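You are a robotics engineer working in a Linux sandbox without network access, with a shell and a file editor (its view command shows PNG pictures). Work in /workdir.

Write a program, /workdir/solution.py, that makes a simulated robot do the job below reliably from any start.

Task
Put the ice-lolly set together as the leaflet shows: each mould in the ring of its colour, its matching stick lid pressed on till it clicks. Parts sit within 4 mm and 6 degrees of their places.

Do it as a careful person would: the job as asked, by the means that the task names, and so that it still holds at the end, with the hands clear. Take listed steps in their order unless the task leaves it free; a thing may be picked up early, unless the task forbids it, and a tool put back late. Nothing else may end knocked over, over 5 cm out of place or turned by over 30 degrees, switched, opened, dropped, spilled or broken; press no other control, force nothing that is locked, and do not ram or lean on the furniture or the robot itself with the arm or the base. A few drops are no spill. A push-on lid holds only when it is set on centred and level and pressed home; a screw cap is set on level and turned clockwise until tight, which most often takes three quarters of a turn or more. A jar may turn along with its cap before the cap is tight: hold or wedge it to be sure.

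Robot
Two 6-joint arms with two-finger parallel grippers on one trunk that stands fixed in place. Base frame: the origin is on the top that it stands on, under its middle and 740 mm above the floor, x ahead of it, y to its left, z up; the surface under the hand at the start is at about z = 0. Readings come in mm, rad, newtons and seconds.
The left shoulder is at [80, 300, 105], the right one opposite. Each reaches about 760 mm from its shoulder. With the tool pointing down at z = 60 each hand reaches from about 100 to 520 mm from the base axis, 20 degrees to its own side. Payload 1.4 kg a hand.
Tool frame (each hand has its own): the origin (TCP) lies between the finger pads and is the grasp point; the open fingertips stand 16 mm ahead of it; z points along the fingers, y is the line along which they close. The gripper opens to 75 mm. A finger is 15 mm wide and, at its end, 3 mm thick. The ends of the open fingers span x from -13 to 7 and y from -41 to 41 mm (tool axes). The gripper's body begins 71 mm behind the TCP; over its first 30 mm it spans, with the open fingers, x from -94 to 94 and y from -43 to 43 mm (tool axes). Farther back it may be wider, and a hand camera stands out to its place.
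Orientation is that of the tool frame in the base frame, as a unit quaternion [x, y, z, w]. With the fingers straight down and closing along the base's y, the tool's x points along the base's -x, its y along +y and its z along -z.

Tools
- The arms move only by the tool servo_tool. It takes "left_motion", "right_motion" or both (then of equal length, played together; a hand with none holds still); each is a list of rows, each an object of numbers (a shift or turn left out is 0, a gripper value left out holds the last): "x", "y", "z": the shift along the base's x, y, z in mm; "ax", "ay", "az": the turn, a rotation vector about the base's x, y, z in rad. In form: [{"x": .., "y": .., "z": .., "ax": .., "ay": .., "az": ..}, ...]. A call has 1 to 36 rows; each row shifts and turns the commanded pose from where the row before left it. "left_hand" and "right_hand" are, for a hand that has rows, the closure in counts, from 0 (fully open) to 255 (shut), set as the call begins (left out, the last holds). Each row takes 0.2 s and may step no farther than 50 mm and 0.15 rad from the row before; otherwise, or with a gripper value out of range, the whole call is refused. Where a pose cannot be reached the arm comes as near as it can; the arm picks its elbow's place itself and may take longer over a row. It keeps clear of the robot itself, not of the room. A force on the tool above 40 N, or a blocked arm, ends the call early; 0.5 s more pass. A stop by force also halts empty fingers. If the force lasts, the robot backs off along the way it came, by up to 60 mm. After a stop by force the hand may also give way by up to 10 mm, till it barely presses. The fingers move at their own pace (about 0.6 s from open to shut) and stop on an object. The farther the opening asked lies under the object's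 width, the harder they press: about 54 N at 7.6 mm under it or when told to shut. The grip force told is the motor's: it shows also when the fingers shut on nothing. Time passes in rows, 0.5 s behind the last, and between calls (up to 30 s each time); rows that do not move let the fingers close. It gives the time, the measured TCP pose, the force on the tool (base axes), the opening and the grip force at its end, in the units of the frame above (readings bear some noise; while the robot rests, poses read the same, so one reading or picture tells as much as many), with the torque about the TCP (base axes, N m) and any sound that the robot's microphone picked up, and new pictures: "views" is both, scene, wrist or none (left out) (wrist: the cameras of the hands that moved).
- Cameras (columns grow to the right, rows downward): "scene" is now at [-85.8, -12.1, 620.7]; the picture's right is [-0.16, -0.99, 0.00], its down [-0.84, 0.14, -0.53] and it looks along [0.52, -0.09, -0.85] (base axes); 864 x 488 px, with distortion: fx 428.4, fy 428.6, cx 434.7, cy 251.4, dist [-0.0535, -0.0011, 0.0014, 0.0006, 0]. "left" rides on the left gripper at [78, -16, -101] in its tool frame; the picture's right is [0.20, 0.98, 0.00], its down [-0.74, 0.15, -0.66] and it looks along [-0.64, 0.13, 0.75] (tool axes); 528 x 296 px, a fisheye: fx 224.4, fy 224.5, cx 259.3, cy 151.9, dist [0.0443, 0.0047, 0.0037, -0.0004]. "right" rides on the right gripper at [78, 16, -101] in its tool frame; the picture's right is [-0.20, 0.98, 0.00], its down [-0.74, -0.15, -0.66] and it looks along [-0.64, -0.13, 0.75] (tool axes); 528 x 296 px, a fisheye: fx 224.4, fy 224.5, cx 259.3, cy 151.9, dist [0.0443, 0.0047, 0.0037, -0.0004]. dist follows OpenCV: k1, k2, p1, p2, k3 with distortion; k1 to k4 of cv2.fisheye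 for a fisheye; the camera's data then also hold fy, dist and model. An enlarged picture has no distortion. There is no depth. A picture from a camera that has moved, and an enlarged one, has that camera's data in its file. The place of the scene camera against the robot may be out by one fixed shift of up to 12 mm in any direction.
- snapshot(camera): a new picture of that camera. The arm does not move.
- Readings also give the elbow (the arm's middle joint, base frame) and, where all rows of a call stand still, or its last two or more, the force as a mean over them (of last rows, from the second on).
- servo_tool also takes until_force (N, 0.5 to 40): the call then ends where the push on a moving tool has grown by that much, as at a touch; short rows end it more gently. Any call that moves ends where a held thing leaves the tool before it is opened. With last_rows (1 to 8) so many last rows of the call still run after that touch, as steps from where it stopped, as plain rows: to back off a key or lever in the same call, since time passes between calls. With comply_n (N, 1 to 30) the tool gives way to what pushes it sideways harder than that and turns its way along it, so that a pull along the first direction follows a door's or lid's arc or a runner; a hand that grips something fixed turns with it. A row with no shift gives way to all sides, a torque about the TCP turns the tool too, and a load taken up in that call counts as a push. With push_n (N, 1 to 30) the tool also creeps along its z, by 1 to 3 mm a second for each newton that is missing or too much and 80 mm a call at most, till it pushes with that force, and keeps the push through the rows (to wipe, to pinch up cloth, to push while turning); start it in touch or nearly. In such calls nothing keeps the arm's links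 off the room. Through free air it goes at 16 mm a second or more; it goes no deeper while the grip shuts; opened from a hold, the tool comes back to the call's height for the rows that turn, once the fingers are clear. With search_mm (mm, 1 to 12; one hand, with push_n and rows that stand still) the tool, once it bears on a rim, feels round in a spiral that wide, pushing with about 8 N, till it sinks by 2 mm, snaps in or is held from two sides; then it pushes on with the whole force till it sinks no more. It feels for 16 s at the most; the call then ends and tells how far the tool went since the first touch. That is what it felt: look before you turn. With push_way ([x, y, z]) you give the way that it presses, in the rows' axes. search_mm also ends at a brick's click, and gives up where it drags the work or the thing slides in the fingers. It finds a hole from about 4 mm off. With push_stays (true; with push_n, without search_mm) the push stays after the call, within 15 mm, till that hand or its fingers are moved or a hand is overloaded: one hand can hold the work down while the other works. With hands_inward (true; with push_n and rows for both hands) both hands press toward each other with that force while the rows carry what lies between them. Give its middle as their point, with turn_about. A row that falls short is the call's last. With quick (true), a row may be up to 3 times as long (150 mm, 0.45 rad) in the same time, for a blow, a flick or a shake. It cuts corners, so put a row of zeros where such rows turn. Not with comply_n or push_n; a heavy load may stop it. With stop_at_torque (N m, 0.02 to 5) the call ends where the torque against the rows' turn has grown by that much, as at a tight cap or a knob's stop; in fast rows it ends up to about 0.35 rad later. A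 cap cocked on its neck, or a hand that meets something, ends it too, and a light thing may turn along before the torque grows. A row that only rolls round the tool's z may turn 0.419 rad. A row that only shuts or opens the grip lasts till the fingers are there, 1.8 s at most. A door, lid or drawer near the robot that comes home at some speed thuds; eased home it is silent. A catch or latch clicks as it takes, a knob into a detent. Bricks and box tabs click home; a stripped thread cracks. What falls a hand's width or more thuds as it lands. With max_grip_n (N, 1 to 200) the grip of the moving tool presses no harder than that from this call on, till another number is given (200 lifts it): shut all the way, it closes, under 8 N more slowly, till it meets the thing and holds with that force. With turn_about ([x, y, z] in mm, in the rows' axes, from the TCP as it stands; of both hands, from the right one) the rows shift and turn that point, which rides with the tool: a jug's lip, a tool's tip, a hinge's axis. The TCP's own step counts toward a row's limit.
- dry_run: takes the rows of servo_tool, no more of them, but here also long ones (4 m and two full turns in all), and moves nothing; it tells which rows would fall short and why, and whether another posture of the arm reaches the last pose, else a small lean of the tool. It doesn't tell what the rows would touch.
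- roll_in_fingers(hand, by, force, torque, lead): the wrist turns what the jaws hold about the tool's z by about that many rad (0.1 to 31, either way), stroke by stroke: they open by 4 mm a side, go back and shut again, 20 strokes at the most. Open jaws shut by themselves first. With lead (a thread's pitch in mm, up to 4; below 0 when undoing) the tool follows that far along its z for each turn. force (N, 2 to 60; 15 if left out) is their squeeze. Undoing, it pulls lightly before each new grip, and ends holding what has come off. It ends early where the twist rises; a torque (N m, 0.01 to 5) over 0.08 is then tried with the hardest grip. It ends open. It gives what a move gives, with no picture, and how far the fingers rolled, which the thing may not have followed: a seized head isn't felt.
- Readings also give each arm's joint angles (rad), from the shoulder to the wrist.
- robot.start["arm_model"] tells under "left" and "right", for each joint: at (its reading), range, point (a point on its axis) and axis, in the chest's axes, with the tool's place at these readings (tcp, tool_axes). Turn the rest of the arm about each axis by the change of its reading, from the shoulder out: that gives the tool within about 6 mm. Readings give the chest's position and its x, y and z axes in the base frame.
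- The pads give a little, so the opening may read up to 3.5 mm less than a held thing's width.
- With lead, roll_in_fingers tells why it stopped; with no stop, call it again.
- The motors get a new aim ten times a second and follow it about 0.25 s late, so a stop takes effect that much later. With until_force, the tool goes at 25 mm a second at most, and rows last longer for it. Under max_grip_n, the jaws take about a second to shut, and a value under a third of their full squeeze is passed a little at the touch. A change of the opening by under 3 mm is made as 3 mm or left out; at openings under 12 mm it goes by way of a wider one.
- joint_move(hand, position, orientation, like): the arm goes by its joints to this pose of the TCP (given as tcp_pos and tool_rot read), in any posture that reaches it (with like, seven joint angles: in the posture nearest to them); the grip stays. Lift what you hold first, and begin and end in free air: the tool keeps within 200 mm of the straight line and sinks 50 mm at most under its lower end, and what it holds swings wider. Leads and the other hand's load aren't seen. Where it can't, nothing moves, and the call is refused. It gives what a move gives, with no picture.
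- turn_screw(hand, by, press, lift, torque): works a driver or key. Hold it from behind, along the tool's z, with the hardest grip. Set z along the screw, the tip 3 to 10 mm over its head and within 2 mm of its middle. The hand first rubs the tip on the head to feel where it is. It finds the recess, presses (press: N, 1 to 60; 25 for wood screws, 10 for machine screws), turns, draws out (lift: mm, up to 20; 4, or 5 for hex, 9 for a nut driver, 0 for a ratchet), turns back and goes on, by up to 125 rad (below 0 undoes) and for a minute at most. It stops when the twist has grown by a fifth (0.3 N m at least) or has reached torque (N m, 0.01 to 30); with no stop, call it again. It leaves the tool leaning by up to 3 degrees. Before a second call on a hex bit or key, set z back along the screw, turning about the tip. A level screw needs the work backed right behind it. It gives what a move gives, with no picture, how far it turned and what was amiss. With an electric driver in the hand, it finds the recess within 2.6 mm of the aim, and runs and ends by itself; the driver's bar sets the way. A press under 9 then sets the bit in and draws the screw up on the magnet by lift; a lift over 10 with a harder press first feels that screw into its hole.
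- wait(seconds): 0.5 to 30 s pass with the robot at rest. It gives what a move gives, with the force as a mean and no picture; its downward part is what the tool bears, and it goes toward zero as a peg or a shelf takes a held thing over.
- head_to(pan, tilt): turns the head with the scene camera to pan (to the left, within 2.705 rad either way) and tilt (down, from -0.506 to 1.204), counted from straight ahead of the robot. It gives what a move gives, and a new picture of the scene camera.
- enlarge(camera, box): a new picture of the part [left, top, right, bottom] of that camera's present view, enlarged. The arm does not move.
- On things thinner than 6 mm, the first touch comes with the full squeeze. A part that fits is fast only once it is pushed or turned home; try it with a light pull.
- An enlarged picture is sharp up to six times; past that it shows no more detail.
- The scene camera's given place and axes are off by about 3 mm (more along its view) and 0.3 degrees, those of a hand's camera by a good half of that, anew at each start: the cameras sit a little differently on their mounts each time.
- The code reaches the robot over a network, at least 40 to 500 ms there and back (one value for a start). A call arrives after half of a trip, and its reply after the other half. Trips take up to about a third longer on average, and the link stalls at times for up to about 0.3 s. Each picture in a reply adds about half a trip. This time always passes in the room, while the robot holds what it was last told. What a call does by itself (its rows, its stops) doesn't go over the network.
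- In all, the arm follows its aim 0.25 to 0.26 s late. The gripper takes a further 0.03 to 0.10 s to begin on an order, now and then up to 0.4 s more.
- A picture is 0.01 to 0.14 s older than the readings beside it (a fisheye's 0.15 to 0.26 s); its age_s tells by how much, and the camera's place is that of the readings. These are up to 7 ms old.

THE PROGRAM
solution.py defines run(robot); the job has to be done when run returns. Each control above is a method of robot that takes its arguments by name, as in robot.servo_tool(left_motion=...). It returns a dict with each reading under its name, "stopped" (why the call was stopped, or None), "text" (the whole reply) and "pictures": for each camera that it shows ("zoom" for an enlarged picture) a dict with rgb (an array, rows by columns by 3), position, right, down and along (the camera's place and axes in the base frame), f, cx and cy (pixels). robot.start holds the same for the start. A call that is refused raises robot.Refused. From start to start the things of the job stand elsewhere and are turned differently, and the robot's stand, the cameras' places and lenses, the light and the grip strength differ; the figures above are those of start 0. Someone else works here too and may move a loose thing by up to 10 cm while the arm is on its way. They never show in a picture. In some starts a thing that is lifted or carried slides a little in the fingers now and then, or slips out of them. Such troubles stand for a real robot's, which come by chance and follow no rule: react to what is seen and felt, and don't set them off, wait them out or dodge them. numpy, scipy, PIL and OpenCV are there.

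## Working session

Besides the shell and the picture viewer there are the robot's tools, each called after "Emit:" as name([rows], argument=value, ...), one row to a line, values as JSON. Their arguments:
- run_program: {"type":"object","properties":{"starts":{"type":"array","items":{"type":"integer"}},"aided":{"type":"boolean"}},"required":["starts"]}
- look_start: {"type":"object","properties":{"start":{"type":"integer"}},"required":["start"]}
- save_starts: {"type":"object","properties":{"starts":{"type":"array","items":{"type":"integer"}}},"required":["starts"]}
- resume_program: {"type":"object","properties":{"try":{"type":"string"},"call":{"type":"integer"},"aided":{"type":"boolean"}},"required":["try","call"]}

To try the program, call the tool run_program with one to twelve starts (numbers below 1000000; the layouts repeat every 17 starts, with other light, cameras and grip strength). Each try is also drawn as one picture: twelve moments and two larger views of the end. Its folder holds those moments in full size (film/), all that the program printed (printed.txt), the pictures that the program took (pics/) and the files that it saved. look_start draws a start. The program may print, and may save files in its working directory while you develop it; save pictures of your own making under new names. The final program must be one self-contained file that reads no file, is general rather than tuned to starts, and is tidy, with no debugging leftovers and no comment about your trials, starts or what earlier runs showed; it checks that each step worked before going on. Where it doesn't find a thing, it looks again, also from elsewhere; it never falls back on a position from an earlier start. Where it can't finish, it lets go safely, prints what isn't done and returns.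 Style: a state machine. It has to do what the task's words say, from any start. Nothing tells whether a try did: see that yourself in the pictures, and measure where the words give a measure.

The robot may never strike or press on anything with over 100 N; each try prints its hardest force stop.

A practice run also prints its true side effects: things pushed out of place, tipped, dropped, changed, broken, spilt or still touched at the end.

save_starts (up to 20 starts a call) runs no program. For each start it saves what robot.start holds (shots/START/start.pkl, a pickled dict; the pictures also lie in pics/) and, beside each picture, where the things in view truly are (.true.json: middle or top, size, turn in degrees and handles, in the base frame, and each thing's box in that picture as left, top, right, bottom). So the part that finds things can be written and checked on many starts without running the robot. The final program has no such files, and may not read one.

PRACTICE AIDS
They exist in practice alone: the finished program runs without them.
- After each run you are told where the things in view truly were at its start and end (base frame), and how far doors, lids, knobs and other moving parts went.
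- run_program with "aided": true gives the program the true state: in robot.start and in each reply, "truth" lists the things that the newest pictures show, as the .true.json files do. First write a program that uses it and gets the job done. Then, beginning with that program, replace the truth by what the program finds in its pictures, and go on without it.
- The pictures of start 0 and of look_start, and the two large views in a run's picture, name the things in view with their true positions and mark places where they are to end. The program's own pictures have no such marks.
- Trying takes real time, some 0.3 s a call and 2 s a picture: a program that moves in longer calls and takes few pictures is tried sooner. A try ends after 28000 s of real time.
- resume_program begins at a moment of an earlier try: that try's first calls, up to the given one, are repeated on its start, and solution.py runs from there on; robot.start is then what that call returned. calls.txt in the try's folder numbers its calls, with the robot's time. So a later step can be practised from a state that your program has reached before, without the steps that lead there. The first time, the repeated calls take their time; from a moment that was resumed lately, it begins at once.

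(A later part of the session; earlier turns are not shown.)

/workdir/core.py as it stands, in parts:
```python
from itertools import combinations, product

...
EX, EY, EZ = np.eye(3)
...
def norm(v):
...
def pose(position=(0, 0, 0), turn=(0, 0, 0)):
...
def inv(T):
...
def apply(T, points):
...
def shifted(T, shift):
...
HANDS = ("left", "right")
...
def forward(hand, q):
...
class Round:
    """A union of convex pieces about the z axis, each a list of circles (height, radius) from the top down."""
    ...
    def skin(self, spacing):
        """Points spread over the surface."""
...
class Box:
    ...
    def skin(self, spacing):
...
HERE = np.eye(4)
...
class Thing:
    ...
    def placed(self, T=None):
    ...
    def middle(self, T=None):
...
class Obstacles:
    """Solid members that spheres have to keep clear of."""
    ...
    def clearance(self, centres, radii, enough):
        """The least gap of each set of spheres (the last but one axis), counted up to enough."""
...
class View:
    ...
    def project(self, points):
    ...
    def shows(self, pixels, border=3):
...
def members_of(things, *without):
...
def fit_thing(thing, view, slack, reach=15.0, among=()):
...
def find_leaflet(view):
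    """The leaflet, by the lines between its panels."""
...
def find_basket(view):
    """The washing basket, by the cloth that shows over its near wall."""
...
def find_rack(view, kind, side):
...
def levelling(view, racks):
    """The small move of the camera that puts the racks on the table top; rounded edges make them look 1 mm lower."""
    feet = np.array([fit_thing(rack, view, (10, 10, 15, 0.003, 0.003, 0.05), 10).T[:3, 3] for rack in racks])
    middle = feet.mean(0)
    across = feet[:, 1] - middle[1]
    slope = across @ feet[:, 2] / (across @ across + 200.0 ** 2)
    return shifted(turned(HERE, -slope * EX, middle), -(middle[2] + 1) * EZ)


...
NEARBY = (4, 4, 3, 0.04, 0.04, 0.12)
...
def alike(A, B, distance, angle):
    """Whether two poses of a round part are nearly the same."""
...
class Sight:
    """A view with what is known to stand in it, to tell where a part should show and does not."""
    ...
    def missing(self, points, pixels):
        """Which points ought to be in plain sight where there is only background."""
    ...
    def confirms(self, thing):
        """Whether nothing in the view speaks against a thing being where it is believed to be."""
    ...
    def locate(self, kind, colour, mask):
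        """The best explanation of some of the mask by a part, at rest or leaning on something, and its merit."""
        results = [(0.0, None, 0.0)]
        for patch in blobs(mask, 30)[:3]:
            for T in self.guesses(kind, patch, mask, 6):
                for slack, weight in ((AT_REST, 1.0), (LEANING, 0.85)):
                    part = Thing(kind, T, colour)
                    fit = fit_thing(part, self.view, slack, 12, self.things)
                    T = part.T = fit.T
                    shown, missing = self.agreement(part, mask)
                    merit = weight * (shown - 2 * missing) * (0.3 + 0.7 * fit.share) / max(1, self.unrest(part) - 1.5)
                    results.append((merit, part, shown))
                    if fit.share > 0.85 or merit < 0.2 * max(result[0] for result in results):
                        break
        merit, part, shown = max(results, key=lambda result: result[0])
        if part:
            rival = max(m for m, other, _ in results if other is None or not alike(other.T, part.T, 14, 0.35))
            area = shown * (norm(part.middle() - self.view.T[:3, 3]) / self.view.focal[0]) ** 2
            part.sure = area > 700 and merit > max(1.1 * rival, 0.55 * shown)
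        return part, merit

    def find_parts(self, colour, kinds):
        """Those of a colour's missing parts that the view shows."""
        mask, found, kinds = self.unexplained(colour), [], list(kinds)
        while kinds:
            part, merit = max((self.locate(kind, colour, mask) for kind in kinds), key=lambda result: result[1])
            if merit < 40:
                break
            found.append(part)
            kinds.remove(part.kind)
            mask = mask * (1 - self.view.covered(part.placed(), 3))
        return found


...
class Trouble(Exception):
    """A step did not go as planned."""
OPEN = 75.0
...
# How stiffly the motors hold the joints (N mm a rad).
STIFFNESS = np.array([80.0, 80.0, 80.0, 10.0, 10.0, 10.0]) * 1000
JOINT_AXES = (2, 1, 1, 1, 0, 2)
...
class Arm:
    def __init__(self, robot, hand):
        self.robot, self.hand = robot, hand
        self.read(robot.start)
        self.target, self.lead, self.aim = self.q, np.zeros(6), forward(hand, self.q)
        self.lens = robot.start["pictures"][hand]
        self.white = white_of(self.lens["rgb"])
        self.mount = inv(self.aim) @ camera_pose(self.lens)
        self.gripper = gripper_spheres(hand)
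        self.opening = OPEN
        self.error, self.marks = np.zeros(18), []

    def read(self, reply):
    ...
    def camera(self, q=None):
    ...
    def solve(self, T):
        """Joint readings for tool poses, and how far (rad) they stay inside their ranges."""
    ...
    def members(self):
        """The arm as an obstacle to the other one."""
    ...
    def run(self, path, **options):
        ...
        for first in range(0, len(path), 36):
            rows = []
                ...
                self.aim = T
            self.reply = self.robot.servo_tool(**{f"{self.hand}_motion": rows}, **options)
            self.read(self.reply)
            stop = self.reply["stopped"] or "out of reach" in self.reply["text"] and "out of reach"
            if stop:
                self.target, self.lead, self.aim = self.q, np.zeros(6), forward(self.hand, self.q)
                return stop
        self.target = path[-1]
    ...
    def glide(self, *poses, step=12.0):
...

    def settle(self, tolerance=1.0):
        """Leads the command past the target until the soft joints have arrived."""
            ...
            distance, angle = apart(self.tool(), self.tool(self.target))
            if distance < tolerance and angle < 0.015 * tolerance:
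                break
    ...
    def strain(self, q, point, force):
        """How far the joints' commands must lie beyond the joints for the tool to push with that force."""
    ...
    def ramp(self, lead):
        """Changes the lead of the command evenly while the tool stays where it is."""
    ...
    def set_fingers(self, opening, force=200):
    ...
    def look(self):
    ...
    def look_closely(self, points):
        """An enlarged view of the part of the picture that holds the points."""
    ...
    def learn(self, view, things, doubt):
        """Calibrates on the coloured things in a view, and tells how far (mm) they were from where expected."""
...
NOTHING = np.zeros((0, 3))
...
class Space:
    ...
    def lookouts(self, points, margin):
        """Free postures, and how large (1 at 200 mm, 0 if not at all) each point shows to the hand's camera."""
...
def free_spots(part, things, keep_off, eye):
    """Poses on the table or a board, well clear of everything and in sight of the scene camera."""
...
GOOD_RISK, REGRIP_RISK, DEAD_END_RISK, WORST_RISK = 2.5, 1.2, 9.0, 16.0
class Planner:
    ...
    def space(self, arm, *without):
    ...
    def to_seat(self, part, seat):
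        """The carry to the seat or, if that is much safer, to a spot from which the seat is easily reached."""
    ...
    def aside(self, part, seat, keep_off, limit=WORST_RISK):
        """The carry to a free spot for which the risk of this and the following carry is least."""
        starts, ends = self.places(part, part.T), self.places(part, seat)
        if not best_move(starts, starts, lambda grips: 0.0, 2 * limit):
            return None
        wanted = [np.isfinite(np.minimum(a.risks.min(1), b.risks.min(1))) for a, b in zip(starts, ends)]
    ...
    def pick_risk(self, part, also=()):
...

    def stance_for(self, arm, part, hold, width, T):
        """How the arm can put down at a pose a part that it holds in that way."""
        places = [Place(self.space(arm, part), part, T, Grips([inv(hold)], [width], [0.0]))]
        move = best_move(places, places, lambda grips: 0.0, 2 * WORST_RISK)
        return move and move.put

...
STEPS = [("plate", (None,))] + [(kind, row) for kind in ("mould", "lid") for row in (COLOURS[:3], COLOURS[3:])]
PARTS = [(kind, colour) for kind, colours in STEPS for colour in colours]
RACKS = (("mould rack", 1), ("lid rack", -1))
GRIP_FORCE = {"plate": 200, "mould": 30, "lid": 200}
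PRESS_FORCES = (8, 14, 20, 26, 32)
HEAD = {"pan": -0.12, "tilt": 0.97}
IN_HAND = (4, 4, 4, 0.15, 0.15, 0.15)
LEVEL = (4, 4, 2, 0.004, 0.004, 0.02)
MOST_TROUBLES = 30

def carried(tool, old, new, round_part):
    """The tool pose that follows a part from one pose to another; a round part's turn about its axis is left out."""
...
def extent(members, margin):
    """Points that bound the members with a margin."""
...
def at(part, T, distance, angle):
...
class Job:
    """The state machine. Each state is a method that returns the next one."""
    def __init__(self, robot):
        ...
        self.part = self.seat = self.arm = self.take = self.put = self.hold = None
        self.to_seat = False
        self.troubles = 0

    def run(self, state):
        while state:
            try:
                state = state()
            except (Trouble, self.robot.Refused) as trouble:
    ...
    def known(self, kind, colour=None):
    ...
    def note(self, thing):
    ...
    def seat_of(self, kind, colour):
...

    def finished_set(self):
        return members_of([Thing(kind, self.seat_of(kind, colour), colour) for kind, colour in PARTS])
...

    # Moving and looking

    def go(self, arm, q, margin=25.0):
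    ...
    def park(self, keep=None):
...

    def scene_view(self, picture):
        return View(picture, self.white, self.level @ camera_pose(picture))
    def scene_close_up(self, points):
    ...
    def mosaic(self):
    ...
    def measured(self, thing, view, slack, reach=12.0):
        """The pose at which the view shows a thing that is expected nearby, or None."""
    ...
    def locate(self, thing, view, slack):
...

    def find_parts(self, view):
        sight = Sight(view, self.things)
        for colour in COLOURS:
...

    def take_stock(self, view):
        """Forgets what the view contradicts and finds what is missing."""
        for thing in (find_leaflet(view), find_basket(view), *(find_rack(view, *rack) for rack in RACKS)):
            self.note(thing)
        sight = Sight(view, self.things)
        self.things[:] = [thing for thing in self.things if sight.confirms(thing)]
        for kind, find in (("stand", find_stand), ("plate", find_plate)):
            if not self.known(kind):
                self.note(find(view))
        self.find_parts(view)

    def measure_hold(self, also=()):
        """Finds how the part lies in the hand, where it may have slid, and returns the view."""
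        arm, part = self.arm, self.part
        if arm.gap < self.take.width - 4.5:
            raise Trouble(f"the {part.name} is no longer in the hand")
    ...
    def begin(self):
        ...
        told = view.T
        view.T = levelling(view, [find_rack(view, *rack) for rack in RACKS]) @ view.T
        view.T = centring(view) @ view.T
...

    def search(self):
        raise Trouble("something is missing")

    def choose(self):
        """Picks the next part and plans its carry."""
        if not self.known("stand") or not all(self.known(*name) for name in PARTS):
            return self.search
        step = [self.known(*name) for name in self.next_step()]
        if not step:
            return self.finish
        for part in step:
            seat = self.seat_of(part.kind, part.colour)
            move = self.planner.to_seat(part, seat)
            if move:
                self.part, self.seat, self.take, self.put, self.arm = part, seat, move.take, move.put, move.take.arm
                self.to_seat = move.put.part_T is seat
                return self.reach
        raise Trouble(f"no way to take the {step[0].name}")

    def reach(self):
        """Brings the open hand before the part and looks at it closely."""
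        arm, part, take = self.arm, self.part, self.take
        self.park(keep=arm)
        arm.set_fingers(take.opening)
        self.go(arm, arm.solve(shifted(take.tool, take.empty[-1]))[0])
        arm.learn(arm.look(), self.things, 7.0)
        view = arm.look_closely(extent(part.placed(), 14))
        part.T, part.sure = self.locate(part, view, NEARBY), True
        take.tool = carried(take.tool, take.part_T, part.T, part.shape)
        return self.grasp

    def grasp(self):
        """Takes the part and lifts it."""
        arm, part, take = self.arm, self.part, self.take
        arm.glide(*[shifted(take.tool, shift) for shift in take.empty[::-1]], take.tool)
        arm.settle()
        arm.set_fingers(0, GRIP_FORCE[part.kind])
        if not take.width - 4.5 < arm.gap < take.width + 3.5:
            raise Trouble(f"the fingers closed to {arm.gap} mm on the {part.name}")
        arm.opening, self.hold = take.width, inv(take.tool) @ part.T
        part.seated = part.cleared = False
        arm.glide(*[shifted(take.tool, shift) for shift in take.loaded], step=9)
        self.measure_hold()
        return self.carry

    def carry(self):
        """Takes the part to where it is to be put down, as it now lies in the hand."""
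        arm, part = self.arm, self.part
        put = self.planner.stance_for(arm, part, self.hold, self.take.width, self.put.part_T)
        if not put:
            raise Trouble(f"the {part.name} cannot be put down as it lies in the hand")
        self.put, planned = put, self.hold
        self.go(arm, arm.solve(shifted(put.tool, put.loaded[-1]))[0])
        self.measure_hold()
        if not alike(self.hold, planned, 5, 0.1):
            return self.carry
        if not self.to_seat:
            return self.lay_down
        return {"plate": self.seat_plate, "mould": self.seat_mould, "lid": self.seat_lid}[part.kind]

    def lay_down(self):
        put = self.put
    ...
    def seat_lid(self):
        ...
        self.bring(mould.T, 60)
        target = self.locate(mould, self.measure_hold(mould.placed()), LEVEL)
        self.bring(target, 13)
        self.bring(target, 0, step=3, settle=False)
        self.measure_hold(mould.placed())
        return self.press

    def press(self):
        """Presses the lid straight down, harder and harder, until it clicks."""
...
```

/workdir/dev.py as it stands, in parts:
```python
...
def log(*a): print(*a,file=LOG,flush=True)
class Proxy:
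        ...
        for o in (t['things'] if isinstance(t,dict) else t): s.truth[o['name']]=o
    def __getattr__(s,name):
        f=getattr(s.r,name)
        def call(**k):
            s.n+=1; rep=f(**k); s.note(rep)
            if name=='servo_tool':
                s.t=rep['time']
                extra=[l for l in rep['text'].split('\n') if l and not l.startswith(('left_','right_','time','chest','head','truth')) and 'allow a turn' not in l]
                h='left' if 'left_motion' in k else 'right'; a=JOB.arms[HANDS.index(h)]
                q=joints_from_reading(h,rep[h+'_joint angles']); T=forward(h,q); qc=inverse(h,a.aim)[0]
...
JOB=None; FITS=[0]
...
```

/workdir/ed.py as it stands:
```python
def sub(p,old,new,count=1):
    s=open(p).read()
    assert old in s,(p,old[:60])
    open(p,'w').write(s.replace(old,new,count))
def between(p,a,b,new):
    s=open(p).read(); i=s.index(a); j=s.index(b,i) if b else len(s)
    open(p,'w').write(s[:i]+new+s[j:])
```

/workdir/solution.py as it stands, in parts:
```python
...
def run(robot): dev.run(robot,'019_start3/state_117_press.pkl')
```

```bash
cd /workdir
python3 - <<'EOF'
import json,numpy as np
np.set_printoptions(precision=1,suppress=True,linewidth=200)
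prev={}
for l in open('/workdir/runs/018_start3/track.txt'):
    h,who,held,q0,qc,q,F,T=json.loads(l); q0,qc,q=map(np.array,(q0,qc,q))
    if h in prev and h=='right':
        print(f'{who:12s}',int(held),'dcmd',np.round((qc-prev[h])*1000).astype(int),'moved',np.round((q-q0)*1000).astype(int),'cmd-q',np.round((qc-q)*1000).astype(int))
    prev[h]=qc
EOF
```

```text
sweep        0 dcmd [-306  366   45 1775   60 1173] moved [-317  363   56 1756   54 1178] cmd-q [-1  1 -8 11  3  9]
sweep        0 dcmd [  685    90    -9   158   377 -2295] moved [  685    92   -19   164   369 -2267] cmd-q [ -1  -1   2   5  11 -20]
sweep        0 dcmd [ 20   2   4   1  11 -66] moved [ 16  -1   9   2  10 -80] cmd-q [ 3  2 -3  5 12 -6]
sweep        0 dcmd [ 313  298 -161   92   40 2688] moved [ 314  300 -166   96   44 2667] cmd-q [ 3  0  3  1  7 15]
sweep        0 dcmd [-1822  -131   232     9  -852 -1434] moved [-1820  -138   237    10  -833 -1411] cmd-q [  1   7  -3  -1 -12  -8]
sweep        0 dcmd [  862  -716   194  -300   207 -1473] moved [  864  -707   190  -293   189 -1471] cmd-q [ -2  -3   1  -8   6 -10]
sweep        0 dcmd [  248    92  -305 -1735   157  1408] moved [  246    93  -296 -1749   157  1386] cmd-q [ 0 -4 -8  6  7 12]
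set_fingers  0 dcmd [0 0 0 0 0 0] moved [ 0 -4 -2  0  0  7] cmd-q [ 0  0 -6  6  7  5]
sweep        0 dcmd [ -305   203   427  1981  -322 -1983] moved [ -304   203   422  1980  -306 -1971] cmd-q [-1  0 -1  7 -9 -7]
sweep        0 dcmd [0 0 0 0 0 0] moved [0 0 0 1 0 0] cmd-q [-1  0 -1  6 -9 -7]
glide        0 dcmd [ 147   -7  204 -239  -20  159] moved [ 149   -2  201 -234  -19  143] cmd-q [ -3  -5   2   1 -10  10]
settle       0 dcmd [-2 -4  2  1 -8  8] moved [  0   0   2  -1 -10   7] cmd-q [-5 -9  2  3 -8 10]
set_fingers  0 dcmd [0 0 0 0 0 0] moved [-4  0  0  0  0  0] cmd-q [-1 -9  2  3 -8 10]
glide        1 dcmd [   0  -21 -126  147    0    0] moved [   2  -25 -119  139    0    0] cmd-q [-3 -5 -5 11 -8 10]
sweep        1 dcmd [ 1023   930 -1054  -167   726  2687] moved [ 1019   924 -1059  -148   703  2676] cmd-q [ 1  2  0 -8 14 21]
sweep        1 dcmd [ 33  33 -23  -3  16  97] moved [ 33  36 -25  -4  19 106] cmd-q [ 1 -1  1 -7 11 13]
glide        1 dcmd [  2  -4  41 -37   2   5] moved [  2  -1  37 -34   4   9] cmd-q [  1  -4   5 -10   9   8]
settle       1 dcmd [ 1 -3  4 -8  7  7] moved [ 0  0  2 -6  5  5] cmd-q [  2  -7   7 -13  11  10]
settle       1 dcmd [ 1 -3  3 -3  3  3] moved [ 4  0  3 -5  2  0] cmd-q [ -1 -11   7 -11  12  13]
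settle       1 dcmd [-2 -3  0  1  1  3] moved [-2 -2  2 -2  3  6] cmd-q [ -1 -12   5  -9  10  10]
glide        1 dcmd [ -5   8 -17   2  -5   2] moved [ -5   2 -18  -1   0   0] cmd-q [-1 -6  6 -6  5 11]
settle       1 dcmd [-1  3 -1  5 -5 -1] moved [-2 -2  4 -2  0  0] cmd-q [ 0 -2  1  1  0 11]
settle       1 dcmd [ 1  4 -4  6 -5 -1] moved [2 2 7 2 0 3] cmd-q [ -2   1 -11   5  -5   7]
settle       1 dcmd [ -1   3 -10   5  -5  -3] moved [ -2   5 -19   3  -8  -2] cmd-q [-1 -2 -1  7 -3  6]
glide        1 dcmd [-4  1  0 -1 -2 -3] moved [-4  0  1  2 -2  0] cmd-q [ 0 -1 -2  4 -2  3]
settle       1 dcmd [ 1 -1  5  0  2 -4] moved [ 0 -2 13  0  0  0] cmd-q [  1   1 -10   4  -1  -1]
settle       1 dcmd [ 1  1 -6  0  2 -4] moved [ 2  0 -6  0  0  0] cmd-q [  0   1 -10   4   1  -5]
glide        1 dcmd [  1   1  92 -94   1   0] moved [ -2   0  89 -91   0  -1] cmd-q [ 3  3 -7  1  2 -3]
set_fingers  1 dcmd [0 0 0 0 0 0] moved [ 2  0  2 -2  2 -2] cmd-q [ 1  3 -9  3  0 -1]
glide        0 dcmd [  47  -30 -160  206    9   49] moved [  44  -24 -167  203    1   33] cmd-q [ 4 -3 -2  6  8 14]
sweep        0 dcmd [ -938 -1111   624 -1800  -396 -1021] moved [ -946 -1112   619 -1782  -391  -990] cmd-q [ 12  -2   3 -12   4 -17]
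set_fingers  0 dcmd [0 0 0 0 0 0] moved [  5  -2   0   0   0 -10] cmd-q [  7   0   3 -12   4  -7]
sweep        0 dcmd [1368 1094 -414 1033  -65 -165] moved [1368 1087 -406 1010  -59 -168] cmd-q [ 7  7 -5 11 -2 -4]
glide        0 dcmd [   9  186 -164  -22    1   11] moved [  14  182 -154   -7   -2    0] cmd-q [  2  11 -15  -4   1   7]
settle       0 dcmd [  2   9 -12  -3   0   5] moved [  0   9 -14  -7   0   0] cmd-q [  4  11 -13  -1   1  12]
settle       0 dcmd [ 2  2 -1  2  0  5] moved [ 4  5 -4  0  0  6] cmd-q [  1   8 -10   2   1  11]
settle       0 dcmd [-2 -2  2  2  0  1] moved [-4  0  0  0  0  0] cmd-q [ 4  6 -8  4  2 12]
set_fingers  0 dcmd [0 0 0 0 0 0] moved [ 2  0 -3  0  0  3] cmd-q [ 2  6 -5  4  2  9]
glide        1 dcmd [   0   -5 -127  132    0    0] moved [  -2   -2 -115  121    0   -2] cmd-q [  3   3 -18  15   2  11]
sweep        1 dcmd [-713 -585  653  -89  147  130] moved [-710 -571  632  -68  142  130] cmd-q [  0 -11   3  -6   7  11]
glide        1 dcmd [ -3   3  48 -49  -4   0] moved [ -2   0  47 -44   0   0] cmd-q [  0  -8   4 -11   3  11]
settle       1 dcmd [ 0 -7  3 -9  2  9] moved [ 0 -5  1 -3  1  8] cmd-q [ -1 -10   6 -18   4  11]
settle       1 dcmd [ 0 -3  2 -7  1  2] moved [ -2  -5   7 -18   0   0] cmd-q [ 1 -8  1 -6  5 13]
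settle       1 dcmd [ 1  1 -3  8  1  2] moved [ 0  0 -3  0  0  2] cmd-q [ 2 -7  1  1  6 13]
glide        1 dcmd [-11  31 -18   9 -12  -4] moved [-12  21 -12  -2  -5   0] cmd-q [ 3  3 -5 12 -1  9]
settle       1 dcmd [ 2  9 -6 16 -4 -3] moved [ 5  9 -5 18 -3  0] cmd-q [ 0  3 -6 11 -2  7]
glide        1 dcmd [   1   31  149 -180    0    1] moved [   0   28  143 -169   -6    2] cmd-q [0 6 0 0 4 5]
set_fingers  1 dcmd [0 0 0 0 0 0] moved [-3  0  8 -2 -1  0] cmd-q [ 3  6 -8  2  5  5]
glide        0 dcmd [   4 -176   15  161    3    3] moved [   3 -163    6  145    1    2] cmd-q [ 5 -7  1 18  7  6]
sweep        0 dcmd [ -659  -588  -126 -1004   -71     4] moved [-670 -595 -119 -981  -68   12] cmd-q [16  0 -6 -5  4 -2]
set_fingers  0 dcmd [0 0 0 0 0 0] moved [-1  0 -2 -2 -1  0] cmd-q [17  0 -4 -3  5 -2]
sweep        0 dcmd [-223  548   26 1383  145  106] moved [-210  545   23 1367  141   91] cmd-q [ 4  3 -1 13  9 13]
glide        0 dcmd [ -19  119   91 -213   -4  -20] moved [ -16  118   94 -199    2   -2] cmd-q [ 1  4 -4  0  3 -4]
settle       0 dcmd [ 1  3 -3  0  2 -3] moved [ 0  4 -2 -2  0 -4] cmd-q [ 2  3 -5  1  5 -4]
set_fingers  0 dcmd [0 0 0 0 0 0] moved [ 0  5 -1  0  1  0] cmd-q [ 2 -2 -4  1  4 -4]
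glide        1 dcmd [  -1  -10 -253  263    0   -1] moved [   6  -12 -246  250    2    2] cmd-q [ -5   0 -10  14   2  -6]
sweep        1 dcmd [ 877  279 -448  162 -158 -233] moved [ 871  279 -463  169 -153 -232] cmd-q [ 0  0  5  7 -3 -8]
glide        1 dcmd [ 4  6 18 -8  5  2] moved [ 7  9 14  0  1  0] cmd-q [-2 -2  8 -1  0 -6]
settle       1 dcmd [-2 -2  7 -1  0 -5] moved [-4  0 10  0  0 -5] cmd-q [ 0 -4  5 -2  0 -5]
settle       1 dcmd [ 1 -2 -1 -1  0 -1] moved [ 2  0 -7  0  0  0] cmd-q [-1 -6 11 -3  0 -6]
settle       1 dcmd [ 0 -2  4 -1  0 -1] moved [-2 -2  9  0  0  0] cmd-q [ 1 -6  6 -4  0 -6]
glide        1 dcmd [  -4  -20  210 -193   -3   -2] moved [  -5  -16  213 -192    0   -4] cmd-q [  2 -10   3  -5  -3  -5]
settle       1 dcmd [ 2 -4 -5 -2 -3  1] moved [ 5 -1 -2 -4  0  0] cmd-q [  0 -13   0  -3  -6  -4]
settle       1 dcmd [-2 -3 -3  1 -3  1] moved [-2 -6 -1 -1 -3  0] cmd-q [  0 -10  -2  -1  -5  -3]
```

```bash
cd /workdir && python3 - <<'EOF'
from ed import *
sub('src/p5_arm.py','np.array([80.0, 80.0, 80.0, 10.0, 10.0, 10.0])','np.array([300.0, 300.0, 300.0, 15.0, 15.0, 15.0])')
sub('src/p5_arm.py','def settle(self, tolerance=1.0):','def settle(self):')
sub('src/p5_arm.py','if distance < tolerance and angle < 0.015 * tolerance:','if distance < 1.3 and angle < 0.012:')
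sub('src/p1_geometry.py','import combinations, product','import combinations, islice, product')
p='src/p4_finding.py'
sub(p,'''            area = shown * (norm(part.middle() - self.view.T[:3, 3]) / self.view.focal[0]) ** 2
            part.sure = area > 700 and merit > max(1.1 * rival, 0.55 * shown)
        return part, merit''','''            pixel = (norm(part.middle() - self.view.T[:3, 3]) / self.view.focal[0]) ** 2
            part.sure = shown * pixel > 700 and merit > max(1.1 * rival, 0.55 * shown)
            merit *= pixel
        return part, merit''')
sub(p,'and its merit."""','and its merit (mm2)."""')
sub(p,'if merit < 40:','if merit < 25:')
sub(p,'''    feet = np.array([fit_thing(rack''','''    if not racks:
        return HERE
    feet = np.array([fit_thing(rack''')
p='src/p6_planning.py'
sub(p,'''    def stance_for(self, arm, part, hold, width, T):''','''    def stance_for(self, arm, part, hold, width, T, limit):''')
sub(p,'''lambda grips: 0.0, 2 * WORST_RISK)
        return move and move.put''','''lambda grips: 0.0, 2 * limit)
        return move and move.put''')
p='src/p7_job.py'
sub(p,'PRESS_FORCES = (8, 14, 20, 26, 32)','PRESS_FORCES = (7, 13, 18, 24, 30)')
sub(p,'''HEAD = {"pan": -0.12, "tilt": 0.97}
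''','''HEAD = {"pan": -0.12, "tilt": 0.97}
HEAD_ASIDE = ({"pan": -0.9, "tilt": 1.05}, {"pan": 0.75, "tilt": 1.05})
''')
sub(p,'MOST_TROUBLES = 30','MOST_TROUBLES, MOST_LOOKS, MOST_CARRIES = 30, 14, 9')
sub(p,'''        self.to_seat = False
        self.troubles = 0
''','''        self.to_seat = False
        self.way_back = []          # tool poses that lead the working hand back into free space
        self.visited = []           # postures from which a hand has looked since the last carry
        self.unseen = NOTHING       # places where a missing part may still be
        self.troubles = self.searches = self.retries = 0
        self.carries = dict.fromkeys(PARTS, 0)
''')
between(p,'    def finished_set(self)','    # Moving and looking','''    def set_before(self, last):
        """The members of the set as it will stand up to the end of that part's step, without the part."""
        count = 1 + next(k for k, (kind, colours) in enumerate(STEPS) if kind == last.kind and last.colour in colours)
        return members_of([Thing(kind, self.seat_of(kind, colour), colour) for kind, colours in STEPS[:count]
                           for colour in colours if (kind, colour) != (last.kind, last.colour)])

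    def undone(self):
        return [name for name in PARTS if not (self.known(*name) and self.known(*name).seated)]

    def loose(self):
        """The parts that are still to be seated and have not been given up, in the leaflet's order."""
        return [self.known(*name) for name in self.undone() if self.known(*name) and self.carries[name] < MOST_CARRIES]

    def next_step(self):
        undone = self.undone()
        ready = [part for part in self.loose()
                 if {"plate": None, "mould": PARTS[0], "lid": ("mould", part.colour)}[part.kind] not in undone]
        steps = ([part for part in ready if part.kind == kind and part.colour in colours] for kind, colours in STEPS)
        return next(filter(None, steps), [])

''')
sub(p,'''    def scene_view(self, picture):''','''    def look_toward(self, points):
        """Takes a hand to a new posture from which it sees the most of the points. Tells which hand and which points."""
        choices = []
        for arm in self.arms:
            q, sizes = self.planner.space(arm).lookouts(points, 30.0)
            novelty = np.min([np.ones(len(q))] + [norm(arm.camera(q)[:, :3, 3] - eye) / 150 for eye in self.visited], 0)
            choices += zip(sizes.sum(1) * novelty, [arm] * len(q), q, sizes > 0)
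        _, arm, q, seen = max(choices, key=lambda choice: choice[0], default=(0, None, None, [False]))
        if not np.any(seen):
            return None, seen
        self.park(keep=arm)
        self.go(arm, q, 30.0)
        self.visited.append(arm.camera()[:3, 3])
        return arm, seen

    def hidden_places(self):
        """Points just over the table that the scene camera does not see well."""
        points = np.array(list(product(np.arange(20, 780, 40), np.arange(-780, 640, 40), [28.0])))
        obstacles = Obstacles(members_of(self.things) + [member for arm in self.arms for member in arm.members()])
        points = points[obstacles.clearance(points[:, None], 0.0, 12.0) >= 12]
        lines = np.moveaxis(np.linspace(points, self.planner.eye, 50)[1:-12], 0, 1)
        return points[(obstacles.clearance(lines, 0.0, 10.0) < 10) | ~self.lens.shows(self.lens.project(points), 10)]

    def scene_view(self, picture):''')
sub(p,'''    def find_parts(self, view):
        sight''','''    def find_missing(self, view):
        for kind, find in (("stand", find_stand), ("plate", find_plate)):
            if not self.known(kind):
                self.note(find(view))
        sight''')
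between(p,'    def take_stock(self','    def measure_hold(self','''    def take_stock(self, view):
        """Forgets what the view contradicts and finds what is missing."""
        for thing in (find_leaflet(view), find_basket(view), *(find_rack(view, *rack) for rack in RACKS)):
            self.note(thing)
        sight = Sight(view, self.things)
        self.things[:] = [thing for thing in self.things if sight.confirms(thing)]
        self.find_missing(view)

    def holding(self):
        return self.hold is not None and self.arm.gap > self.take.width - 4.5

''')
sub(p,'if arm.gap < self.take.width - 4.5:','if not self.holding():')
sub(p,'levelling(view, [find_rack(view, *rack) for rack in RACKS])','levelling(view, list(filter(None, (find_rack(view, *rack) for rack in RACKS))))')
between(p,'    def search(self','    def reach(self','''    def search(self):
        """Looks for missing things, first with the head turned aside, then with the hands' cameras."""
        self.searches += 1
        if self.searches <= len(HEAD_ASIDE):
            self.park()
            self.robot.head_to(**HEAD_ASIDE[self.searches - 1])
            view = self.mosaic()
            self.robot.head_to(**HEAD)
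            self.unseen = self.hidden_places()
            self.unseen = self.unseen[~(view.shows(view.project(self.unseen), 30) & (self.unseen[:, 0] > 200)
                                        & ~self.lens.shows(self.lens.project(self.unseen), 10))]
        else:
            arm, seen = self.look_toward(self.unseen)
            if not arm:
                self.searches = MOST_LOOKS
                return self.survey
            view, self.unseen = arm.look(), self.unseen[~seen]
        self.find_missing(view)
        return self.choose

    def inspect(self):
        """Has a hand's camera look at a part that the scene camera has not made out."""
        part = self.part
        arm, _ = self.look_toward(apply(part.T, part.skin(30.0)))
        if not arm or len(self.visited) > 3 + self.searches:
            part.sure = True
            return self.choose
        arm.learn(arm.look(), self.things, 7.0)
        view = arm.look_closely(extent(part.placed(), 35))
        self.things.remove(part)
        self.find_missing(view)
        return self.choose

    def choose(self):
        """Decides what to do next: find, inspect, clear away or seat a part."""
        if self.known("stand") and all(self.known(*name) for name in PARTS):
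            self.searches = 0
        elif self.searches < MOST_LOOKS:
            return self.search
        step = self.next_step() if self.known("stand") else []
        if not step:
            return self.finish
        for part in self.loose():
            if not part.sure and (part in step or self.crowds_set(part)):
                self.part = part
                return self.inspect
        for part in self.loose():
            if self.crowds_set(part) and not part.cleared and part is not step[0]:
                part.cleared, built = True, self.set_before(part)
                if self.planner.pick_risk(part, built) > self.planner.pick_risk(part) + 2 * REGRIP_RISK:
                    if self.adopt(part, lambda seat: self.planner.aside(part, seat, built)):
                        return self.reach
        for part in step:
            if self.adopt(part, lambda seat: self.planner.to_seat(part, seat)):
                return self.reach
        for part, other in product(step, self.loose()):
            if other is not part and other.shape and norm(other.middle() - part.middle()) < 160:
                room = [(None, Round([(150, 150), (0, 150)]), pose(part.middle() * (1, 1, 0)))]
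                if self.adopt(other, lambda seat: self.planner.aside(other, seat, room + self.set_before(other))):
                    return self.reach
        self.carries[step[0].kind, step[0].colour] += MOST_CARRIES / 3
        step[0].sure = not step[0].shape
        raise Trouble(f"no way to take the {step[0].name}")

    def crowds_set(self, part):
        return part.shape and Obstacles(self.known("stand").placed()).clearance(part.middle()[None], 0.0, 130.0) < 130

    def adopt(self, part, plan):
        """Makes a carry of a part the present one, if there is one."""
        seat = self.seat_of(part.kind, part.colour)
        move = plan(seat)
        if move:
            self.part, self.seat, self.take, self.put, self.arm = part, seat, move.take, move.put, move.take.arm
            self.to_seat, self.retries, self.visited = move.put.part_T is seat, 0, []
            self.carries[part.kind, part.colour] += 1
        return move

''')
between(p,'    def reach(self','    def lay_down(self','''    def reach(self):
        """Brings the open hand before the part and looks at it closely."""
        arm, part, take = self.arm, self.part, self.take
        self.park(keep=arm)
        arm.set_fingers(take.opening)
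        self.go(arm, arm.solve(shifted(take.tool, take.empty[-1]))[0])
        arm.learn(arm.look(), self.things, 7.0)
        part.sure = part.seated = part.cleared = False
        part.T = self.locate(part, arm.look_closely(extent(part.placed(), 14)), NEARBY)
        take.tool = carried(take.tool, take.part_T, part.T, part.shape)
        return self.grasp

    def grasp(self):
        """Takes the part and lifts it."""
        arm, part, take = self.arm, self.part, self.take
        self.way_back = [shifted(take.tool, shift) for shift in take.empty]
        self.planner.failed.append(take.tool)
        arm.glide(*self.way_back[::-1], take.tool)
        arm.settle()
        arm.set_fingers(0, GRIP_FORCE[part.kind])
        if not take.width - 4.5 < arm.gap < take.width + 3.5:
            raise Trouble(f"the fingers closed to {arm.gap} mm on the {part.name}")
        arm.opening, self.hold, self.way_back = take.width, inv(take.tool) @ part.T, []
        if self.to_seat and part.kind == "lid" and at(part, self.seat, 4, 0.1):
            self.put = take
            self.measure_hold()
            return self.press
        arm.glide(*[shifted(take.tool, shift) for shift in take.loaded], step=9)
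        self.measure_hold()
        self.planner.failed.pop()
        return self.carry

    def carry(self):
        """Takes the part to where it is to be put down, as it now lies in the hand."""
        arm, part = self.arm, self.part
        put = self.planner.stance_for(arm, part, self.hold, self.take.width, self.put.part_T, WORST_RISK)
        if not put:
            return self.unload
        self.put, planned = put, self.hold
        self.go(arm, arm.solve(shifted(put.tool, put.loaded[-1]))[0])
        self.measure_hold()
        if not alike(self.hold, planned, 5, 0.1):
            return self.carry
        self.way_back = [shifted(put.tool, shift) for shift in put.loaded]
        if not self.to_seat:
            return self.lay_down
        return {"plate": self.seat_plate, "mould": self.seat_mould, "lid": self.seat_lid}[part.kind]

    def unload(self):
        """Finds a place nearby where the part in the hand can be laid down."""
        arm, part = self.arm, self.part
        spots = sorted(islice(free_spots(part, self.things, [], self.planner.eye), 300),
                       key=lambda T: norm(T[:3, 3] - arm.tool()[:3, 3]))
        for limit, T in product((GOOD_RISK / 2, WORST_RISK), spots):
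            put = self.planner.stance_for(arm, part, self.hold, self.take.width, T, limit)
            if put:
                self.put, self.to_seat = put, False
                return self.carry
        raise Trouble(f"there is no place for the {part.name}")

''')
between(p,'    def press(self',None,'''        if not alike(lid.T, target, 5, 0.12):
            raise Trouble(f"the {lid.name} did not go into its mould")
        return self.press

    def press(self):
        """Presses the lid straight down, harder and harder, until it clicks."""
        arm, lid = self.arm, self.part
        rest = arm.lead
        for force in PRESS_FORCES:
            arm.ramp(rest + arm.strain(arm.target, lid.T[:3, 3], -force * EZ))
            if arm.clicks or arm.force[2] > 28:
                break
        arm.ramp(rest)
        lid.seated = arm.clicks > 0
        return self.release

    def release(self):
        arm = self.arm
        tool = arm.tool(arm.target)
        self.hold, self.way_back = None, [shifted(tool, shift) for shift in self.put.empty]
        arm.set_fingers(self.put.opening)
        arm.glide(*self.way_back)
        self.way_back = []
        return self.verify

    def verify(self):
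        """Measures with the scene camera where the part has come to rest."""
        part = self.part
        self.park()
        T = self.measured(part, self.scene_close_up(extent(part.placed(), 15)), NEARBY)
        if T is None:
            part.seated = False
            return self.survey
        part.T, part.sure = T, True
        part.seated = self.to_seat and at(part, self.seat, 3.5, 0.07) and (part.seated or part.kind != "lid")
        return self.check

    def recover(self):
        """Backs away. A part that is still in the hand gets one more try and is then laid down."""
        way_back, self.way_back = self.way_back, []
        if self.hold is not None and not self.holding():
            self.things.remove(self.part)
            self.hold = None
        if way_back:
            if not self.holding():
                self.arm.set_fingers(self.take.opening)
            self.arm.glide(*way_back)
        if not self.holding():
            return self.survey
        self.retries += 1
        return self.carry if self.retries == 1 else self.unload

    def give_up(self):
        return None

    def finish(self):
        self.park()
        for kind, colour in self.undone():
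            print(f"not done: the {Thing(kind, HERE, colour).name} is not in its place")
        return None


def run(robot):
    job = Job(robot)
    job.run(job.begin)
''')
sub(p,'''        self.measure_hold(mould.placed())
        return self.press

        if not''','''        self.measure_hold(mould.placed())
        if not''')
sub(p,'''        self.way_back = [shifted(take.tool, shift) for shift in take.empty]
        self.planner.failed''','''        self.way_back, arm.clicks = [shifted(take.tool, shift) for shift in take.empty], 0
        self.planner.failed''')
p='src/p5_arm.py'
sub(p,'''            self.reply = self.robot.servo_tool(**{f"{self.hand}_motion": rows}, **options)
            self.read(self.reply)
            stop = self.reply["stopped"] or "out of reach" in self.reply["text"] and "out of reach"
''','''            reply = self.robot.servo_tool(**{f"{self.hand}_motion": rows}, **options)
            self.read(reply)
            self.clicks += any(line.startswith("heard") and ("snap" in line or "click" in line)
                               for line in reply["text"].splitlines())
            stop = reply["stopped"] or "out of reach" in reply["text"] and "out of reach"
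''')
sub(p,'self.opening = OPEN\n','self.opening, self.clicks = OPEN, 0\n')
sub('dev.py','''    def __getattr__(s,name):
        f=getattr(s.r,name)
        def call(**k):
            s.n+=1; rep=f(**k); s.note(rep)
''','''    def __getattr__(s,name):
        f=getattr(s.r,name)
        def call(**k):
            s.n+=1; rep=f(**k); s.note(rep)
            if name=='enlarge' and k['camera'] in HANDS:
                a=JOB.arms[HANDS.index(k['camera'])]; d=rep['pictures']['zoom']['position']-(forward(a.hand,a.q)@a.mount)[:3,3]
                if norm(d)>0.6: log('   #drift',d)
''')
EOF
./build.sh; cat > solution.py <<'EOF'
import sys
sys.path.insert(0,'/workdir')
import dev
def run(robot): dev.run(robot)
EOF
python3 -m pyflakes core.py 2>/dev/null | head; sed -n '/def seat_lid/,/def press/p' core.py
```

```text
    def seat_lid(self):
        """Lines the lid up with its mould as the hand's camera sees both, and sets it in."""
        lid, mould = self.part, self.known("mould", self.part.colour)
        self.bring(mould.T, 60)
        target = self.locate(mould, self.measure_hold(mould.placed()), LEVEL)
        self.bring(target, 13)
        self.bring(target, 0, step=3, settle=False)
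        self.measure_hold(mould.placed())
        if not alike(lid.T, target, 5, 0.12):
            raise Trouble(f"the {lid.name} did not go into its mould")
        return self.press

    def press(self):
```

Emit:
run_program(starts=[3,14,6,8], aided=true)

```text
start 3: the program ran to its end; ended at 441 s after 229 calls; force stops 7, the hardest at 68 N; side effects: none; picture: runs/021_start3/film.png
truly, at the start (base frame, mm): steel lolly stand middle [351.0, -1.0, 34.0], turned 169.0 degrees; white rack plate middle [204.0, -303.0, 25.0], turned -90.0 degrees; green lolly mould middle [451.0, 339.0, 51.0], turned -43.0 degrees; purple lolly mould middle [456.0, 230.0, 51.0], turned 78.0 degrees; orange lolly mould middle [419.0, 161.0, 51.0], turned -140.0 degrees; yellow lolly mould middle [189.0, 376.0, 51.0], turned 124.0 degrees; red lolly mould middle [175.0, 234.0, 51.0], turned -69.0 degrees; blue lolly mould middle [280.0, 195.0, 51.0], turned -90.0 degrees; blue stick lid middle [445.0, -156.0, 24.0], turned 114.0 degrees; yellow stick lid middle [573.0, -418.0, 24.0], turned -109.0 degrees; red stick lid middle [404.0, -399.0, 56.0], turned -100.0 degrees; orange stick lid middle [357.0, -229.0, 56.0], turned -100.0 degrees; green stick lid middle [343.0, -308.0, 56.0], turned -100.0 degrees; purple stick lid middle [330.0, -386.0, 56.0], turned -100.0 degrees; right mould board middle [297.0, -300.0, 32.0], turned -100.0 degrees; left mould board middle [325.0, 275.0, 22.0], turned -90.0 degrees
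truly, at the end (base frame, mm): steel lolly stand middle [351.0, -1.0, 34.0], turned 169.0 degrees; white rack plate middle [224.0, -332.0, 25.0], turned -94.0 degrees; green lolly mould middle [451.0, 339.0, 51.0], turned -43.0 degrees; purple lolly mould middle [456.0, 230.0, 51.0], turned 78.0 degrees; orange lolly mould middle [419.0, 161.0, 51.0], turned -140.0 degrees; yellow lolly mould middle [189.0, 376.0, 51.0], turned 124.0 degrees; red lolly mould middle [175.0, 234.0, 51.0], turned -69.0 degrees; blue lolly mould middle [280.0, 195.0, 51.0], turned -90.0 degrees; blue stick lid middle [445.0, -156.0, 24.0], turned 114.0 degrees; yellow stick lid middle [573.0, -418.0, 24.0], turned -109.0 degrees; red stick lid middle [404.0, -399.0, 56.0], turned -100.0 degrees; orange stick lid middle [357.0, -228.0, 56.0], turned -100.0 degrees; green stick lid middle [343.0, -307.0, 56.0], turned -100.0 degrees; purple stick lid middle [330.0, -386.0, 56.0], turned -100.0 degrees
calls 229 undone 13 carries 9 troubles 9 real 283s cpu 44s

start 14: the program ran to its end; ended at 878 s after 571 calls; force stops 0; side effects: none; picture: runs/021_start14/film.png
truly, at the start (base frame, mm): steel lolly stand middle [270.0, -52.0, 34.0], turned -87.0 degrees; white rack plate middle [222.0, -385.0, 25.0], turned 99.0 degrees; green lolly mould middle [469.0, 308.0, 51.0], turned -39.0 degrees; purple lolly mould middle [458.0, 386.0, 51.0], turned -33.0 degrees; orange lolly mould middle [476.0, 109.0, 43.0], turned -160.0 degrees; yellow lolly mould middle [217.0, 326.0, 51.0], turned -152.0 degrees; red lolly mould middle [218.0, 243.0, 51.0], turned -179.0 degrees; blue lolly mould middle [427.0, 241.0, 51.0], turned -12.0 degrees; blue stick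 lid middle [450.0, 40.0, 24.0], turned 53.0 degrees; yellow stick lid middle [476.0, -578.0, 24.0], turned 148.0 degrees; red stick lid middle [369.0, -540.0, 24.0], turned -107.0 degrees; orange stick lid middle [444.0, -160.0, 24.0], turned -161.0 degrees; green stick lid middle [372.0, -335.0, 56.0], turned -90.0 degrees; purple stick lid middle [372.0, -415.0, 56.0], turned -90.0 degrees; left mould board middle [325.0, 275.0, 22.0], turned -90.0 degrees; right mould board middle [325.0, -335.0, 32.0], turned -90.0 degrees
truly, at the end (base frame, mm): steel lolly stand middle [270.0, -52.0, 34.0], turned -87.0 degrees; white rack plate middle [270.0, -51.0, 67.0], turned -87.0 degrees; green lolly mould middle [469.0, 308.0, 51.0], turned -39.0 degrees; purple lolly mould middle [458.0, 386.0, 51.0], turned -33.0 degrees; orange lolly mould middle [476.0, 109.0, 43.0], turned -160.0 degrees; yellow lolly mould middle [319.0, -113.0, 55.0], turned -156.0 degrees; red lolly mould middle [313.0, 14.0, 55.0], turned -153.0 degrees; blue lolly mould middle [131.0, -82.0, 43.0], turned 55.0 degrees; blue stick lid middle [450.0, 40.0, 24.0], turned 53.0 degrees; yellow stick lid middle [476.0, -578.0, 24.0], turned 148.0 degrees; red stick lid middle [369.0, -540.0, 24.0], turned -107.0 degrees; orange stick lid middle [444.0, -160.0, 24.0], turned -161.0 degrees; green stick lid middle [372.0, -335.0, 56.0], turned -90.0 degrees; purple stick lid middle [372.0, -415.0, 56.0], turned -90.0 degrees; right mould board middle [325.0, -335.0, 32.0], turned -90.0 degrees; left mould board middle [325.0, 275.0, 22.0], turned -90.0 degrees
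calls 571 undone 10 carries 29 troubles 30 real 644s cpu 93s

start 6: the program ran to its end; ended at 479 s after 236 calls; force stops 2, the hardest at 47 N; side effects: none; picture: runs/021_start6/film.png
truly, at the start (base frame, mm): steel lolly stand middle [329.0, 45.0, 34.0], turned -26.0 degrees; white rack plate middle [269.0, -388.0, 25.0], turned -80.0 degrees; green lolly mould middle [483.0, 336.0, 51.0], turned -59.0 degrees; purple lolly mould middle [415.0, 325.0, 51.0], turned -90.0 degrees; orange lolly mould middle [515.0, 208.0, 51.0], turned 155.0 degrees; yellow lolly mould middle [257.0, 266.0, 51.0], turned 123.0 degrees; red lolly mould middle [265.0, 419.0, 51.0], turned -145.0 degrees; blue lolly mould middle [330.0, 245.0, 51.0], turned -90.0 degrees; blue stick lid middle [555.0, -106.0, 24.0], turned 81.0 degrees; yellow stick lid middle [482.0, -294.0, 56.0], turned -91.0 degrees; red stick lid middle [414.0, -521.0, 24.0], turned 132.0 degrees; orange stick lid middle [517.0, 31.0, 24.0], turned 2.0 degrees; green stick lid middle [407.0, -293.0, 56.0], turned -91.0 degrees; purple stick lid middle [404.0, -487.0, 24.0], turned -109.0 degrees; right mould board middle [360.0, -292.0, 32.0], turned -91.0 degrees; left mould board middle [375.0, 325.0, 22.0], turned -90.0 degrees
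truly, at the end (base frame, mm): steel lolly stand middle [329.0, 45.0, 34.0], turned -26.0 degrees; white rack plate middle [309.0, -472.0, 23.0], turned -81.0 degrees; green lolly mould middle [483.0, 336.0, 51.0], turned -59.0 degrees; purple lolly mould middle [415.0, 325.0, 51.0], turned -90.0 degrees; orange lolly mould middle [515.0, 208.0, 51.0], turned 155.0 degrees; yellow lolly mould middle [257.0, 266.0, 51.0], turned 123.0 degrees; red lolly mould middle [265.0, 419.0, 51.0], turned -145.0 degrees; blue lolly mould middle [330.0, 245.0, 51.0], turned -90.0 degrees; blue stick lid middle [555.0, -106.0, 24.0], turned 81.0 degrees; yellow stick lid middle [483.0, -294.0, 56.0], turned -91.0 degrees; red stick lid middle [414.0, -521.0, 24.0], turned 132.0 degrees; orange stick lid middle [517.0, 31.0, 24.0], turned 2.0 degrees; green stick lid middle [408.0, -293.0, 56.0], turned -91.0 degrees; purple stick lid middle [420.0, -491.0, 24.0], turned -131.0 degrees
calls 236 undone 13 carries 11 troubles 14 real 369s cpu 111s

start 8: the program ran to its end; ended at 1076 s after 573 calls; force stops 0; side effects: lo green is still touched; picture: runs/021_start8/film.png
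truly, at the start (base frame, mm): steel lolly stand middle [361.0, 7.0, 34.0], turned 179.0 degrees; white rack plate middle [265.0, -237.0, 25.0], turned -93.0 degrees; green lolly mould middle [415.0, 405.0, 51.0], turned -90.0 degrees; purple lolly mould middle [511.0, 402.0, 51.0], turned 68.0 degrees; orange lolly mould middle [395.0, 186.0, 51.0], turned -150.0 degrees; yellow lolly mould middle [330.0, 405.0, 51.0], turned -90.0 degrees; red lolly mould middle [258.0, 380.0, 51.0], turned 118.0 degrees; blue lolly mould middle [619.0, 269.0, 18.0], turned -100.0 degrees; blue stick lid middle [543.0, -129.0, 24.0], turned -30.0 degrees; yellow stick lid middle [497.0, -285.0, 56.0], turned -90.0 degrees; red stick lid middle [376.0, -439.0, 24.0], turned -102.0 degrees; orange stick lid middle [450.0, -129.0, 24.0], turned 52.0 degrees; green stick lid middle [494.0, -485.0, 24.0], turned -83.0 degrees; purple stick lid middle [422.0, -365.0, 56.0], turned -90.0 degrees; left mould board middle [375.0, 325.0, 22.0], turned -90.0 degrees; right mould board middle [375.0, -285.0, 32.0], turned -90.0 degrees
truly, at the end (base frame, mm): steel lolly stand middle [361.0, 7.0, 34.0], turned 179.0 degrees; white rack plate middle [360.0, 7.0, 67.0], turned 179.0 degrees; green lolly mould middle [424.0, 54.0, 121.0], turned -138.0 degrees; purple lolly mould middle [512.0, 402.0, 51.0], turned 68.0 degrees; orange lolly mould middle [395.0, 186.0, 51.0], turned -150.0 degrees; yellow lolly mould middle [295.0, -37.0, 55.0], turned -136.0 degrees; red lolly mould middle [424.0, -42.0, 55.0], turned -22.0 degrees; blue lolly mould middle [619.0, 269.0, 18.0], turned -100.0 degrees; blue stick lid middle [543.0, -129.0, 24.0], turned -30.0 degrees; yellow stick lid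 middle [497.0, -285.0, 56.0], turned -90.0 degrees; red stick lid middle [376.0, -439.0, 24.0], turned -102.0 degrees; orange stick lid middle [450.0, -129.0, 24.0], turned 52.0 degrees; green stick lid middle [494.0, -485.0, 24.0], turned -83.0 degrees; purple stick lid middle [422.0, -365.0, 56.0], turned -90.0 degrees; leaflet middle [680.0, 13.0, 133.0], turned -90.0 degrees; left mould board middle [375.0, 325.0, 22.0], turned -90.0 degrees
calls 573 undone 10 carries 31 troubles 30 real 676s cpu 108s
```

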